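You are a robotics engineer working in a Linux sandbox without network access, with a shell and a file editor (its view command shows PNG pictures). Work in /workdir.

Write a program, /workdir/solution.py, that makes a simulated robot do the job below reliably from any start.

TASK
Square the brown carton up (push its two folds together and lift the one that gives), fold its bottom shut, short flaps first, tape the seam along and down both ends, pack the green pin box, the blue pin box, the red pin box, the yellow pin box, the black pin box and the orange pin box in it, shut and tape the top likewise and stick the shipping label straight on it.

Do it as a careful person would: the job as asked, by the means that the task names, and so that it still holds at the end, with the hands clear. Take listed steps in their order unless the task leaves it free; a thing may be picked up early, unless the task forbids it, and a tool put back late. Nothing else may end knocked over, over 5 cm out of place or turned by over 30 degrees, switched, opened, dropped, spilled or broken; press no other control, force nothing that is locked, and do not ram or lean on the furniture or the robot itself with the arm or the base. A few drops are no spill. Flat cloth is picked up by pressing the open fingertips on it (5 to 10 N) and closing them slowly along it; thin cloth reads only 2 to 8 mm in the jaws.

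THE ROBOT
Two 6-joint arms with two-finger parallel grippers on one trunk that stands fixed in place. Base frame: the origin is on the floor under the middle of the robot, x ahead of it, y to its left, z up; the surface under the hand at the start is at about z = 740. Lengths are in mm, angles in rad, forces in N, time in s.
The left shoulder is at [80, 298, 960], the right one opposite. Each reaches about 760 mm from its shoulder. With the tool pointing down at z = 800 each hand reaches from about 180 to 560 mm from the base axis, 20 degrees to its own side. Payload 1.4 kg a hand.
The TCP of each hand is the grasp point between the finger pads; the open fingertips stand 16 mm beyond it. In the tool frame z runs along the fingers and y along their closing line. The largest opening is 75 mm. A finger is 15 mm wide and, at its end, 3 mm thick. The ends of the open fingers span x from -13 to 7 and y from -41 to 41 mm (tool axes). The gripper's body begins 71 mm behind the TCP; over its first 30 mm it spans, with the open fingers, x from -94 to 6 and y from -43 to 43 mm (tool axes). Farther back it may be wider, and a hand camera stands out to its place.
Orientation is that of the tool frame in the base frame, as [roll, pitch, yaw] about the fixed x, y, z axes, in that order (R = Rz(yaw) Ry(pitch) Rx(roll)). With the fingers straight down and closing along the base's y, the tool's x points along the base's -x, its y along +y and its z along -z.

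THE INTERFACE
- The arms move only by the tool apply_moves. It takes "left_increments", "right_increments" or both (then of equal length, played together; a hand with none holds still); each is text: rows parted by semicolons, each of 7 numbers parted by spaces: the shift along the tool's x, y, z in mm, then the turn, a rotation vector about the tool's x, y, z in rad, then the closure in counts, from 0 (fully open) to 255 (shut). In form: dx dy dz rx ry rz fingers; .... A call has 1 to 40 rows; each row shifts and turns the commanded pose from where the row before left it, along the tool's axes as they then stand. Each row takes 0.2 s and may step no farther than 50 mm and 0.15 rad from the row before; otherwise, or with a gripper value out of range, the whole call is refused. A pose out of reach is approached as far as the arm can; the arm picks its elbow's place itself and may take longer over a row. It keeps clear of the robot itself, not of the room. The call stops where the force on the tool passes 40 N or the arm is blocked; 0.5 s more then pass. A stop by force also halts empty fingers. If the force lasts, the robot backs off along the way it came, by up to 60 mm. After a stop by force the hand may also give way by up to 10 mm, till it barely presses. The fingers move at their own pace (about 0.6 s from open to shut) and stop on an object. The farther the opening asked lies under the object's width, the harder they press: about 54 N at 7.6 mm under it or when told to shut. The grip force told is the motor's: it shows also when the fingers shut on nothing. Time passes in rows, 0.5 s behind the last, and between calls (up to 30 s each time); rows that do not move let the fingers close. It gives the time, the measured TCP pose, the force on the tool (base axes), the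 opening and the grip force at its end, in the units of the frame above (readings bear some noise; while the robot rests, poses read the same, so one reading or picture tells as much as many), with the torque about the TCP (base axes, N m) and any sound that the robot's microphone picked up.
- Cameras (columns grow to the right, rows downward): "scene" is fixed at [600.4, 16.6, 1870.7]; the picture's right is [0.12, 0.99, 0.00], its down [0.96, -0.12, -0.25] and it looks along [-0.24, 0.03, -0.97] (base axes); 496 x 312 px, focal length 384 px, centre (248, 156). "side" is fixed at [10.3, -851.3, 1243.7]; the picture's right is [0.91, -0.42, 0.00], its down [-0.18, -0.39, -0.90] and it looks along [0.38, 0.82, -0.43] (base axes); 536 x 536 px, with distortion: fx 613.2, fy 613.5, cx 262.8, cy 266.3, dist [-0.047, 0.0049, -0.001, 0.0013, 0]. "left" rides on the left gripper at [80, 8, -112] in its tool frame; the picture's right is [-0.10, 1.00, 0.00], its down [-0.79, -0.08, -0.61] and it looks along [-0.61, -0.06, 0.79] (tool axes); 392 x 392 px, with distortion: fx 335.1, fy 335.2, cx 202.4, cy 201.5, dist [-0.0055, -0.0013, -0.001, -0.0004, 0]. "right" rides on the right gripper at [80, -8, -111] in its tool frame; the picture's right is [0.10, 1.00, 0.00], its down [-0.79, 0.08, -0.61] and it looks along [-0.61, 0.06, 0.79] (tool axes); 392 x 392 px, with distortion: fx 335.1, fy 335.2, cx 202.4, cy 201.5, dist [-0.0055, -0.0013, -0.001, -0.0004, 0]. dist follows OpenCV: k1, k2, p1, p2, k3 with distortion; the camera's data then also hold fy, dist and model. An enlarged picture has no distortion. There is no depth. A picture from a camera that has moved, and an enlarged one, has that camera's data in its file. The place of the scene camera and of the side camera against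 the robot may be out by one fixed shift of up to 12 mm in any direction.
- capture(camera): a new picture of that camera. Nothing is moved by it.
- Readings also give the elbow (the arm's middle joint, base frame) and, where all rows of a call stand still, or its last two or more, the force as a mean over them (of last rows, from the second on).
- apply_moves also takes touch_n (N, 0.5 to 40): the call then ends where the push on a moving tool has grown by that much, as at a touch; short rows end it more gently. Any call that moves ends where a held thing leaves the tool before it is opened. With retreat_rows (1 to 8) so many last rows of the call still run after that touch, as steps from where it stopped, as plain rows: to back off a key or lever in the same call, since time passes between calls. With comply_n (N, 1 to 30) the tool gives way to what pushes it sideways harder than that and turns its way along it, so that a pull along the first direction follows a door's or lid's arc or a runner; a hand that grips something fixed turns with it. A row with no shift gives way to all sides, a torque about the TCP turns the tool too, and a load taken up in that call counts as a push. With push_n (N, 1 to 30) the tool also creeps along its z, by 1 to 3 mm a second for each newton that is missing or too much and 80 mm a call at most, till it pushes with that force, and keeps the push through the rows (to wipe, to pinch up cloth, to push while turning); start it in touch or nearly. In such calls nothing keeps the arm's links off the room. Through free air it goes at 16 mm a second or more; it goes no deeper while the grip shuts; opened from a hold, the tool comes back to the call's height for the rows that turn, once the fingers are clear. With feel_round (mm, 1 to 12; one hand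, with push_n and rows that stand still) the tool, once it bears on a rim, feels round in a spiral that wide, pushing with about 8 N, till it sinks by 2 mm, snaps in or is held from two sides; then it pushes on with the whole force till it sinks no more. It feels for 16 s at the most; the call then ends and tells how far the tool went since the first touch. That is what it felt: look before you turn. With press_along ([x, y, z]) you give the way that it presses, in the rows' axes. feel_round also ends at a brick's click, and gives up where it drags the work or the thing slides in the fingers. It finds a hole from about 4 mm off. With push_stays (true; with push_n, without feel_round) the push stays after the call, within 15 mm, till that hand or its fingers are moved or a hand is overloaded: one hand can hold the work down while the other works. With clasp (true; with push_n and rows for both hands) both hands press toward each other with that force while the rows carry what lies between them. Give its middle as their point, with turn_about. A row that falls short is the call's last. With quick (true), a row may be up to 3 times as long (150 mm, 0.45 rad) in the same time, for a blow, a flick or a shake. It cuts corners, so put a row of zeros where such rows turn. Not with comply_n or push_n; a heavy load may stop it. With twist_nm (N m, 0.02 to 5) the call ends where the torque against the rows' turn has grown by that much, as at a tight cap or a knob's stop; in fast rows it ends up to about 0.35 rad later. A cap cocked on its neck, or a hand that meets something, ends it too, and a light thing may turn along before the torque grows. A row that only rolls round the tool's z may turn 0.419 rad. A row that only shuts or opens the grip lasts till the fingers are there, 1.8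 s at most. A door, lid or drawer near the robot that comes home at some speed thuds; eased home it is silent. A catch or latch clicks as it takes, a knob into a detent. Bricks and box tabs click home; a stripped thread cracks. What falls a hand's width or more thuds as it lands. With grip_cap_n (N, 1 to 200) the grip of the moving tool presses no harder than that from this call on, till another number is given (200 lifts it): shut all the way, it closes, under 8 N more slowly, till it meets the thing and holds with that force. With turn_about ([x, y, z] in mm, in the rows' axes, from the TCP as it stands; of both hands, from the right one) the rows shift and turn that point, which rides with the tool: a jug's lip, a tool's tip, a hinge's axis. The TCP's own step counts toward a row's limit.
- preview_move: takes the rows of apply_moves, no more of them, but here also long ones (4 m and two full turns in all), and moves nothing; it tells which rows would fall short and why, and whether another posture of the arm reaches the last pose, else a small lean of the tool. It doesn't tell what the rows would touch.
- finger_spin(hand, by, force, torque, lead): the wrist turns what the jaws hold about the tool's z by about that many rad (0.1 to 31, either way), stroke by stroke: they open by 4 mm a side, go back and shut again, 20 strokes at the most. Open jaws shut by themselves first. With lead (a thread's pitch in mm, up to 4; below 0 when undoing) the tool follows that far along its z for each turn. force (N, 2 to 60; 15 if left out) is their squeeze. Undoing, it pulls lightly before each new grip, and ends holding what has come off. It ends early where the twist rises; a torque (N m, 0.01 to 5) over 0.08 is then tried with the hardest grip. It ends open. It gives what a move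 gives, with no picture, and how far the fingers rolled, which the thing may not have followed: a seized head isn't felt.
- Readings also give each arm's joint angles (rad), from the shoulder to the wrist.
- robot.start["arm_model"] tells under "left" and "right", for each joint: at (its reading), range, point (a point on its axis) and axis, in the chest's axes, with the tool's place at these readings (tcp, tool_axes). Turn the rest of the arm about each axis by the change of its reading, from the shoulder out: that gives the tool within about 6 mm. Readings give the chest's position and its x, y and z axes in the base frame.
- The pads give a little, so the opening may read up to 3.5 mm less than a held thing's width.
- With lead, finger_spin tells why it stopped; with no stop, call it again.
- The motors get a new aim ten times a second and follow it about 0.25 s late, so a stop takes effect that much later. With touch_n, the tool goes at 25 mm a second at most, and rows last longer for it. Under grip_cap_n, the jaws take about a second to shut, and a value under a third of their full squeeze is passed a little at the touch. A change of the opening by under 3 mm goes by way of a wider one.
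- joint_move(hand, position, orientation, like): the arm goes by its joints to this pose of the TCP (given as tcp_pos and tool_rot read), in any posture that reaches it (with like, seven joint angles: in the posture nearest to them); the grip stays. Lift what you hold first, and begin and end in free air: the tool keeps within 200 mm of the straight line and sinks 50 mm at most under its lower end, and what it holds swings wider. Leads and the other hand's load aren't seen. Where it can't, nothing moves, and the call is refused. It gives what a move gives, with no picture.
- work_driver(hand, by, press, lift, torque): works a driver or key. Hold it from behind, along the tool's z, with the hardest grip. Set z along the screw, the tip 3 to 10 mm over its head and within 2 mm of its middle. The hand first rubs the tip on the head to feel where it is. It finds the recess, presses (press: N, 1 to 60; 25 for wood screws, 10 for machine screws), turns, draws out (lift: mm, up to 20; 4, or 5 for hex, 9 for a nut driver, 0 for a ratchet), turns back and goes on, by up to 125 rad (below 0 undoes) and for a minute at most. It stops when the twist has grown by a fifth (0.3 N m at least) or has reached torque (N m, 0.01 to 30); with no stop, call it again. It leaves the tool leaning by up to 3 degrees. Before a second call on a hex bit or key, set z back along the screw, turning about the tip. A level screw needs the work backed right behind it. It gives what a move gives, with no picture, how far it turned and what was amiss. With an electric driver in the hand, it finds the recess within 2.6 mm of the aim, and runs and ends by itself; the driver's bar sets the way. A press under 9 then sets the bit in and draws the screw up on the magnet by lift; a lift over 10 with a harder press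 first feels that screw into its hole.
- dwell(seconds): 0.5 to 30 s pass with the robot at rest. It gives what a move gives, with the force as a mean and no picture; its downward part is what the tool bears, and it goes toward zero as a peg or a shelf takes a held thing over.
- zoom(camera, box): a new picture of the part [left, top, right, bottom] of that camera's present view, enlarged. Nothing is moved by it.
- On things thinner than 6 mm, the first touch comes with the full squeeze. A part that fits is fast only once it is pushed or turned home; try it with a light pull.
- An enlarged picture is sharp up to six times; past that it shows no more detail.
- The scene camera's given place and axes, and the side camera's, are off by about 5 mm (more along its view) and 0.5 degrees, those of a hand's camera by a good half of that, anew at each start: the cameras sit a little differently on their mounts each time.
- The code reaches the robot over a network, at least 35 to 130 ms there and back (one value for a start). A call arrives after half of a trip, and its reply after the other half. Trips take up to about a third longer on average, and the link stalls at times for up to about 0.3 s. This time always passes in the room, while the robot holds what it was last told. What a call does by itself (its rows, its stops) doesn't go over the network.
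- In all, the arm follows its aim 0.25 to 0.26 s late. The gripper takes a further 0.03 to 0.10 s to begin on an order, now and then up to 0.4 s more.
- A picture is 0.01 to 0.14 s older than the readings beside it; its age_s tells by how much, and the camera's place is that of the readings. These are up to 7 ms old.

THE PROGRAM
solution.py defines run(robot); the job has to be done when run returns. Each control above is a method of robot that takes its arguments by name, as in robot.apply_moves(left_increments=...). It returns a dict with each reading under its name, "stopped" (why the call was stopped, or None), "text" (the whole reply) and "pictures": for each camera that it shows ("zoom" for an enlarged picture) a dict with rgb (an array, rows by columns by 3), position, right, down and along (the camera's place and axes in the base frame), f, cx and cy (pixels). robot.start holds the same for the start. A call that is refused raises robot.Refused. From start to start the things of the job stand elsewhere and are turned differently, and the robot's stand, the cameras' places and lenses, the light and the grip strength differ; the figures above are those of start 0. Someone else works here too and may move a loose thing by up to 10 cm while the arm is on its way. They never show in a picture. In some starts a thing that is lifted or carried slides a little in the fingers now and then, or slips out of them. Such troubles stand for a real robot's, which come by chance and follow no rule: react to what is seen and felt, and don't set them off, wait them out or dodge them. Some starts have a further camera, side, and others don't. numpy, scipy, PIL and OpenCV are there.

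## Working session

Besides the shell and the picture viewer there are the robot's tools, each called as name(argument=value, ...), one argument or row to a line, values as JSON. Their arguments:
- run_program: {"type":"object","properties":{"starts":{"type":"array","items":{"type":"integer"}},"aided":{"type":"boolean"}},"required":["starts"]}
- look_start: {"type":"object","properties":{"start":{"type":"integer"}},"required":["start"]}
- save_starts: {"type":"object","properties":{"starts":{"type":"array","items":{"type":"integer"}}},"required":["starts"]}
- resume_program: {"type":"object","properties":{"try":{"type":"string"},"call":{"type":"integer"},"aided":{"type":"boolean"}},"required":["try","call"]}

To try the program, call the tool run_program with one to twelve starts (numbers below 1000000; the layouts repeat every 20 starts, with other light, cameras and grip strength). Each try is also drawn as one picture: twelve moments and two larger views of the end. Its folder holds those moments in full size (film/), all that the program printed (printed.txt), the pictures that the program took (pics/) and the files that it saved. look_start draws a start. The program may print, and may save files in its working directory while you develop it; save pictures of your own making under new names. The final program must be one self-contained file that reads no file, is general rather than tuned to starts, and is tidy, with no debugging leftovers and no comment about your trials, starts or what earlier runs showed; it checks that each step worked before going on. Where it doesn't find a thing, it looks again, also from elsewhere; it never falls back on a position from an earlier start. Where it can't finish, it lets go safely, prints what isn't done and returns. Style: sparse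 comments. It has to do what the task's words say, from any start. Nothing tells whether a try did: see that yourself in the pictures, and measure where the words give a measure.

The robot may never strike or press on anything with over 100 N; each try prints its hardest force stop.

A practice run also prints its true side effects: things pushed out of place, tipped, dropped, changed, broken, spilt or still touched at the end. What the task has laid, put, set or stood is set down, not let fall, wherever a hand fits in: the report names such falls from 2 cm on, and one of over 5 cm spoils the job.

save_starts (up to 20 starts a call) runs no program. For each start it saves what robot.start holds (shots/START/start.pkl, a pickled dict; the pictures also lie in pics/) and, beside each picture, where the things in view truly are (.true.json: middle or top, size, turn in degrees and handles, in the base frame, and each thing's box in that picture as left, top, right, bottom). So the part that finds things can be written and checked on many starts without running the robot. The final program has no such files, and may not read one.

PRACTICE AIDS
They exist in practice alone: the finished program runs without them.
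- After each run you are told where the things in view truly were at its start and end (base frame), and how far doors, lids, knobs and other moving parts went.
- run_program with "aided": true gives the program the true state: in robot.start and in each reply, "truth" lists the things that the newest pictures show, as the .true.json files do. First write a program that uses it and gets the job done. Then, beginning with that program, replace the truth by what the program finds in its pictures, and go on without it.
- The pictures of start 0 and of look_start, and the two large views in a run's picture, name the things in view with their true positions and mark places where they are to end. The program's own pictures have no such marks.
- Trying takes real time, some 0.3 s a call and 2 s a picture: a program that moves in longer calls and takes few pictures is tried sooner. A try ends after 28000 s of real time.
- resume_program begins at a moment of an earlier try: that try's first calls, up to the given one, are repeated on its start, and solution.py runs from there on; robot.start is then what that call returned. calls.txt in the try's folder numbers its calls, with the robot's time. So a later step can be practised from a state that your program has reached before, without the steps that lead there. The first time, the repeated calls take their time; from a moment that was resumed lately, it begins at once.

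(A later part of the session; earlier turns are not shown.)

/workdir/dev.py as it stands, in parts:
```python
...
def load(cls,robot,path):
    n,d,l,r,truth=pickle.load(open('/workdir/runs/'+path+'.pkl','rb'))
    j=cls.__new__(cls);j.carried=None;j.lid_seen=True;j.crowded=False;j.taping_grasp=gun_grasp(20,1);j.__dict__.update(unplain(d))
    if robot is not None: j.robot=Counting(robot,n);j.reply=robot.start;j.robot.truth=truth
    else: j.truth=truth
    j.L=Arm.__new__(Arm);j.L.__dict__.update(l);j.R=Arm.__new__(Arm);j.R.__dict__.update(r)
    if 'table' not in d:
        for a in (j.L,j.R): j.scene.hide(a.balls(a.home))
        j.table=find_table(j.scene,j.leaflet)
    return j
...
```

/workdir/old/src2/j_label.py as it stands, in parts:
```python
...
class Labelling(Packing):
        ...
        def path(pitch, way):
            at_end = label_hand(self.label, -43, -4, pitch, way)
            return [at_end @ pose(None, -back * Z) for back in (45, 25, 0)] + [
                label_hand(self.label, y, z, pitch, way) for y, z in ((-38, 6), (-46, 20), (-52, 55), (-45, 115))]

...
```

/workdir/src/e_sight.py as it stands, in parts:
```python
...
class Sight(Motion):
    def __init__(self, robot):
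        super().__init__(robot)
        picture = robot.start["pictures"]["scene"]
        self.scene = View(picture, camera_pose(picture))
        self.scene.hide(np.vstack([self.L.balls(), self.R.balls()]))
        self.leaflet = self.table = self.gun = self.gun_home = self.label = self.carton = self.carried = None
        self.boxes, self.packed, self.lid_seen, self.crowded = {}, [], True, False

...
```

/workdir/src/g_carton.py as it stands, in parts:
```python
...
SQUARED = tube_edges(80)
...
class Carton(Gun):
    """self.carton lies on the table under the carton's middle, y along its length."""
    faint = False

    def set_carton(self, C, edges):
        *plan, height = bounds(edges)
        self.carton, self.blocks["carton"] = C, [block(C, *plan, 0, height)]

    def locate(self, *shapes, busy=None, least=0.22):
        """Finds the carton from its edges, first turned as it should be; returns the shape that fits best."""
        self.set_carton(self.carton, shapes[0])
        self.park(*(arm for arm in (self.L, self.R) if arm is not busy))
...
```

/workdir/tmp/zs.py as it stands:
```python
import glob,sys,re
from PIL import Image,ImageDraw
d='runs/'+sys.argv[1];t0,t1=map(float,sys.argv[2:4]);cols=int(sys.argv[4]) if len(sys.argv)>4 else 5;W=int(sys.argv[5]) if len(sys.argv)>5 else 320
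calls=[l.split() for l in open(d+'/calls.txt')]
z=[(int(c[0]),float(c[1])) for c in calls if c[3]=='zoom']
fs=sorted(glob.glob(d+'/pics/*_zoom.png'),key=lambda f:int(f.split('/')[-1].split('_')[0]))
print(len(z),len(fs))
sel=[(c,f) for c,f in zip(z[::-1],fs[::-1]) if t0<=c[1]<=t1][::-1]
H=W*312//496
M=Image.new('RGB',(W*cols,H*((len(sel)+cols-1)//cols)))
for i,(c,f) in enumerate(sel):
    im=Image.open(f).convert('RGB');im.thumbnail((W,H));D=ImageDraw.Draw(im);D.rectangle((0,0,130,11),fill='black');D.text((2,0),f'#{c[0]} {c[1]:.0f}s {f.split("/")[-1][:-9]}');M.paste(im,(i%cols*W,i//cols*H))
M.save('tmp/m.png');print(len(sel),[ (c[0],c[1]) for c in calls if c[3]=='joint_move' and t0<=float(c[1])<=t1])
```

View /workdir/tmp/m1.png

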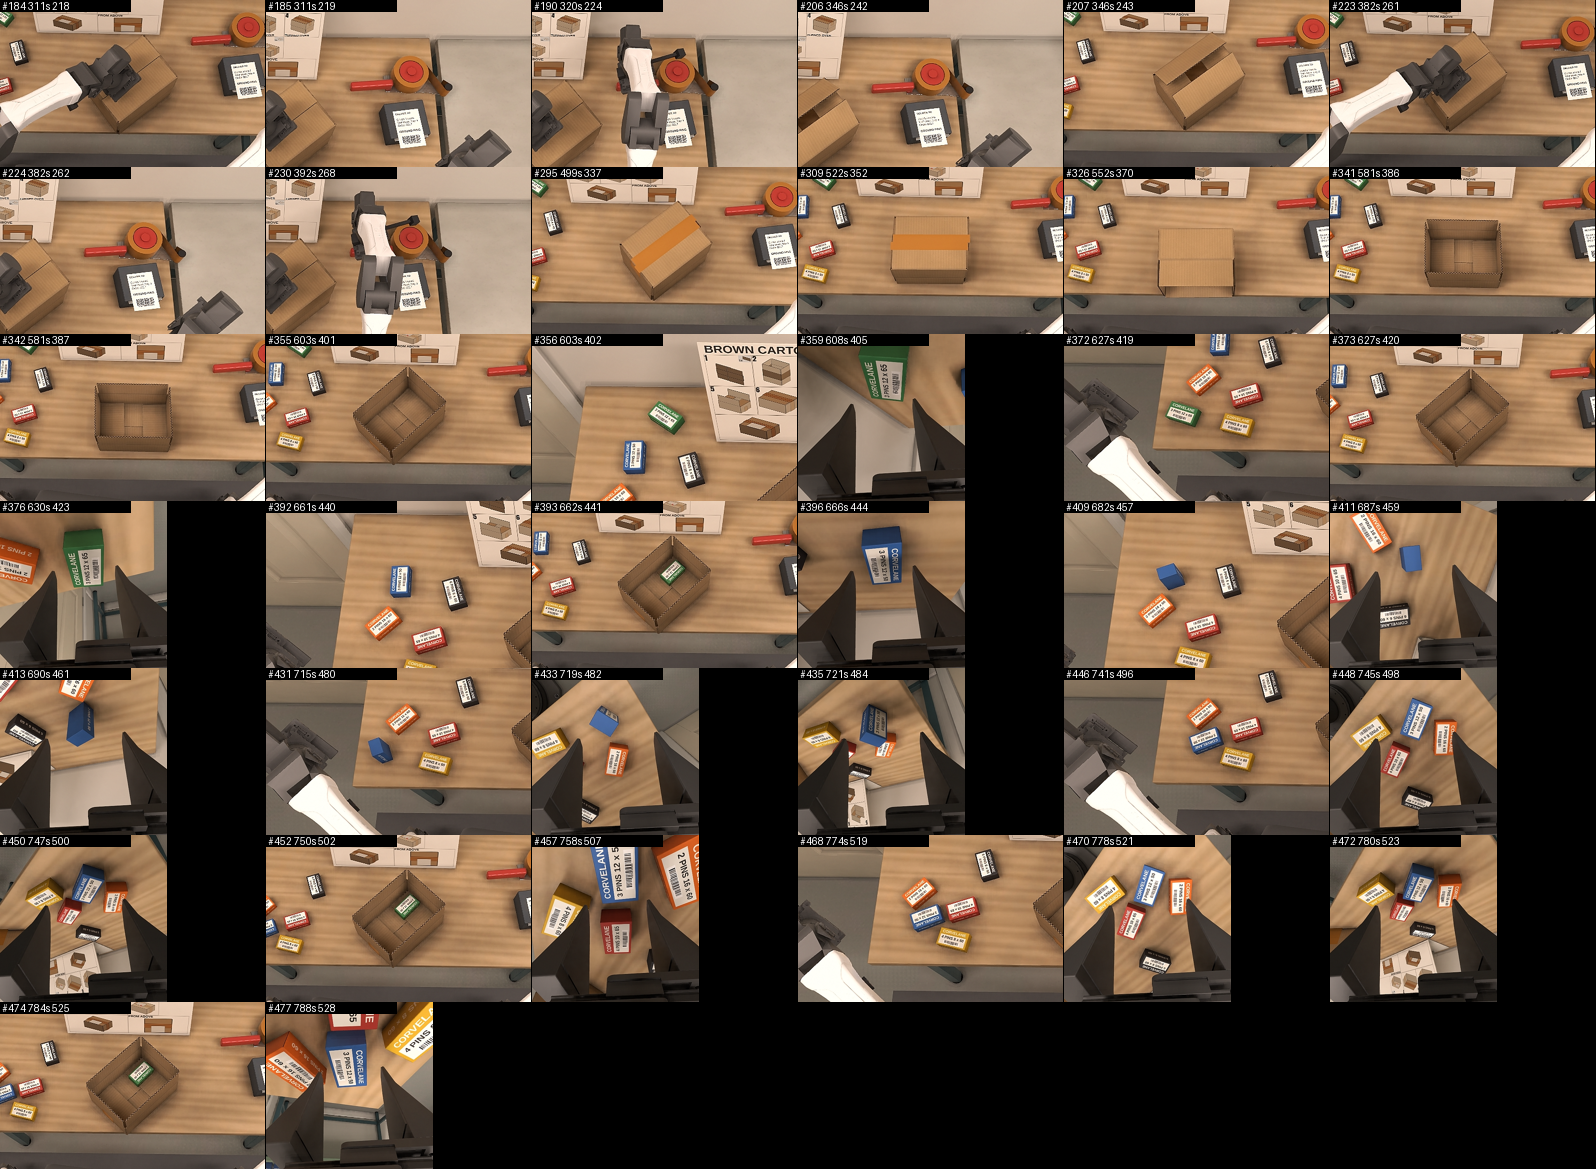

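View /workdir/tmp/m.png

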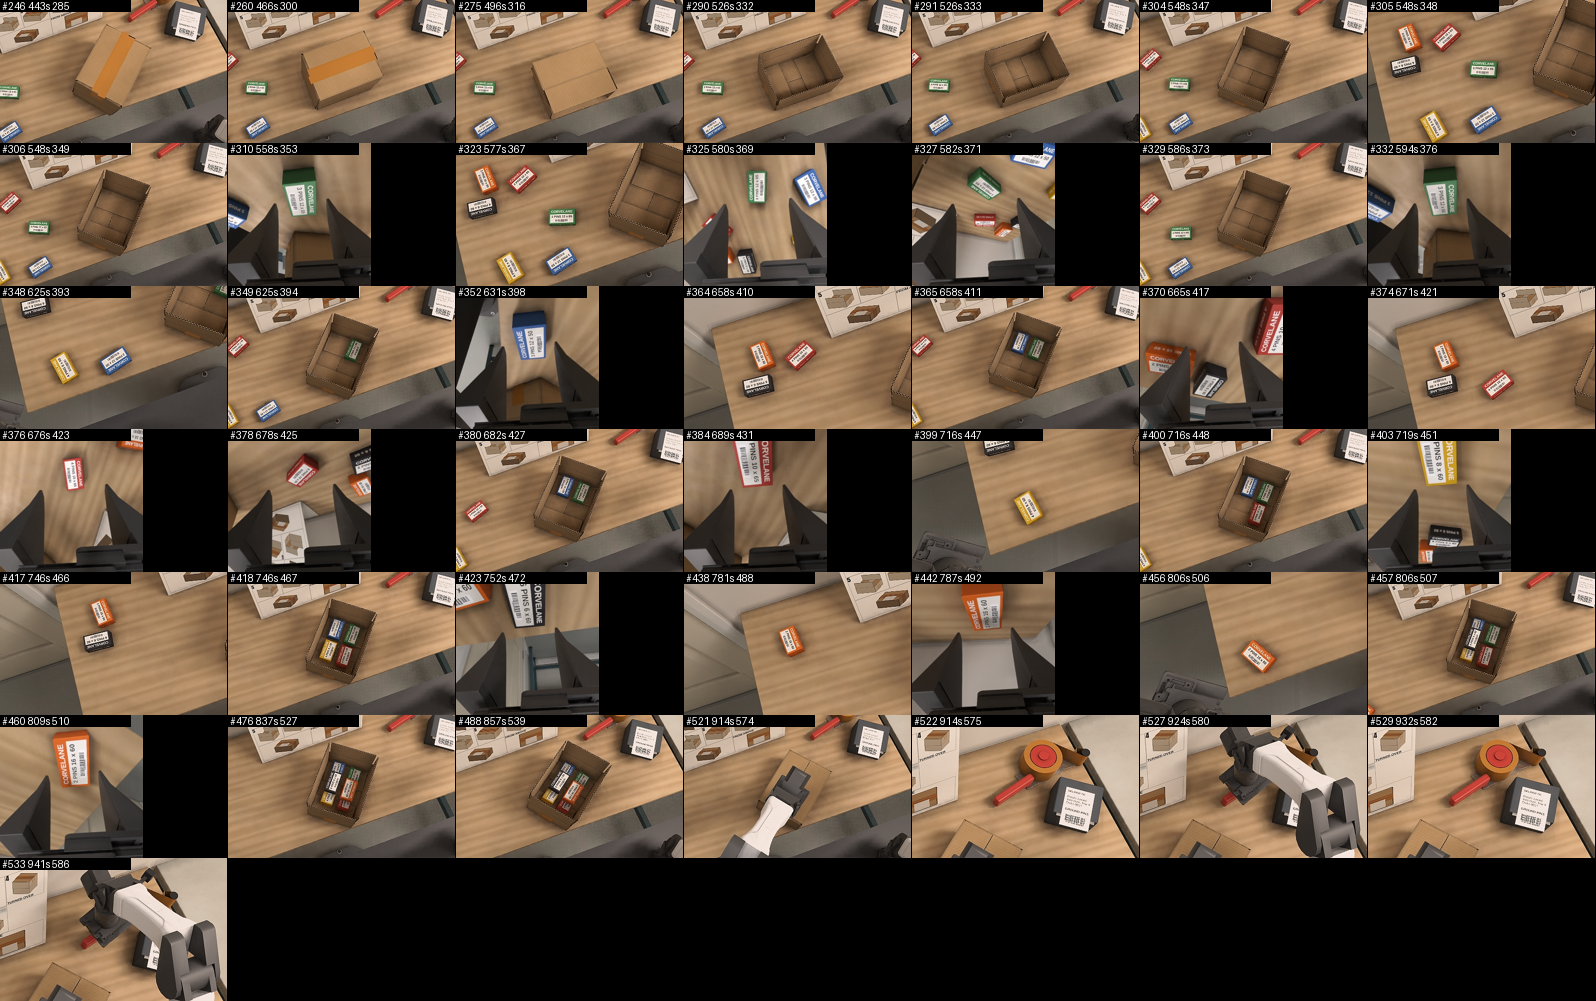

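```bash
cd /workdir && cat > tmp/e.py <<'E'
import sys;sys.path.insert(0,'.');from ed import *
sub('g_carton.py','''    faint = False
''','')
sub('e_sight.py','''self.lid_seen, self.crowded = {}, [], True, False''','''self.lid_seen, self.crowded, self.faint = {}, [], True, False, False''')
E
python3 tmp/e.py; sed -i 's/j.crowded=False;/j.crowded=j.faint=False;/' dev.py; python3 build.py tmp/built.py && python3 unused.py tmp/built.py; cp -r src bak/src_1610; cp stub_all.py solution.py
```

```text
2622 lines
local fit_edges score 879
attrs set()
long []
```

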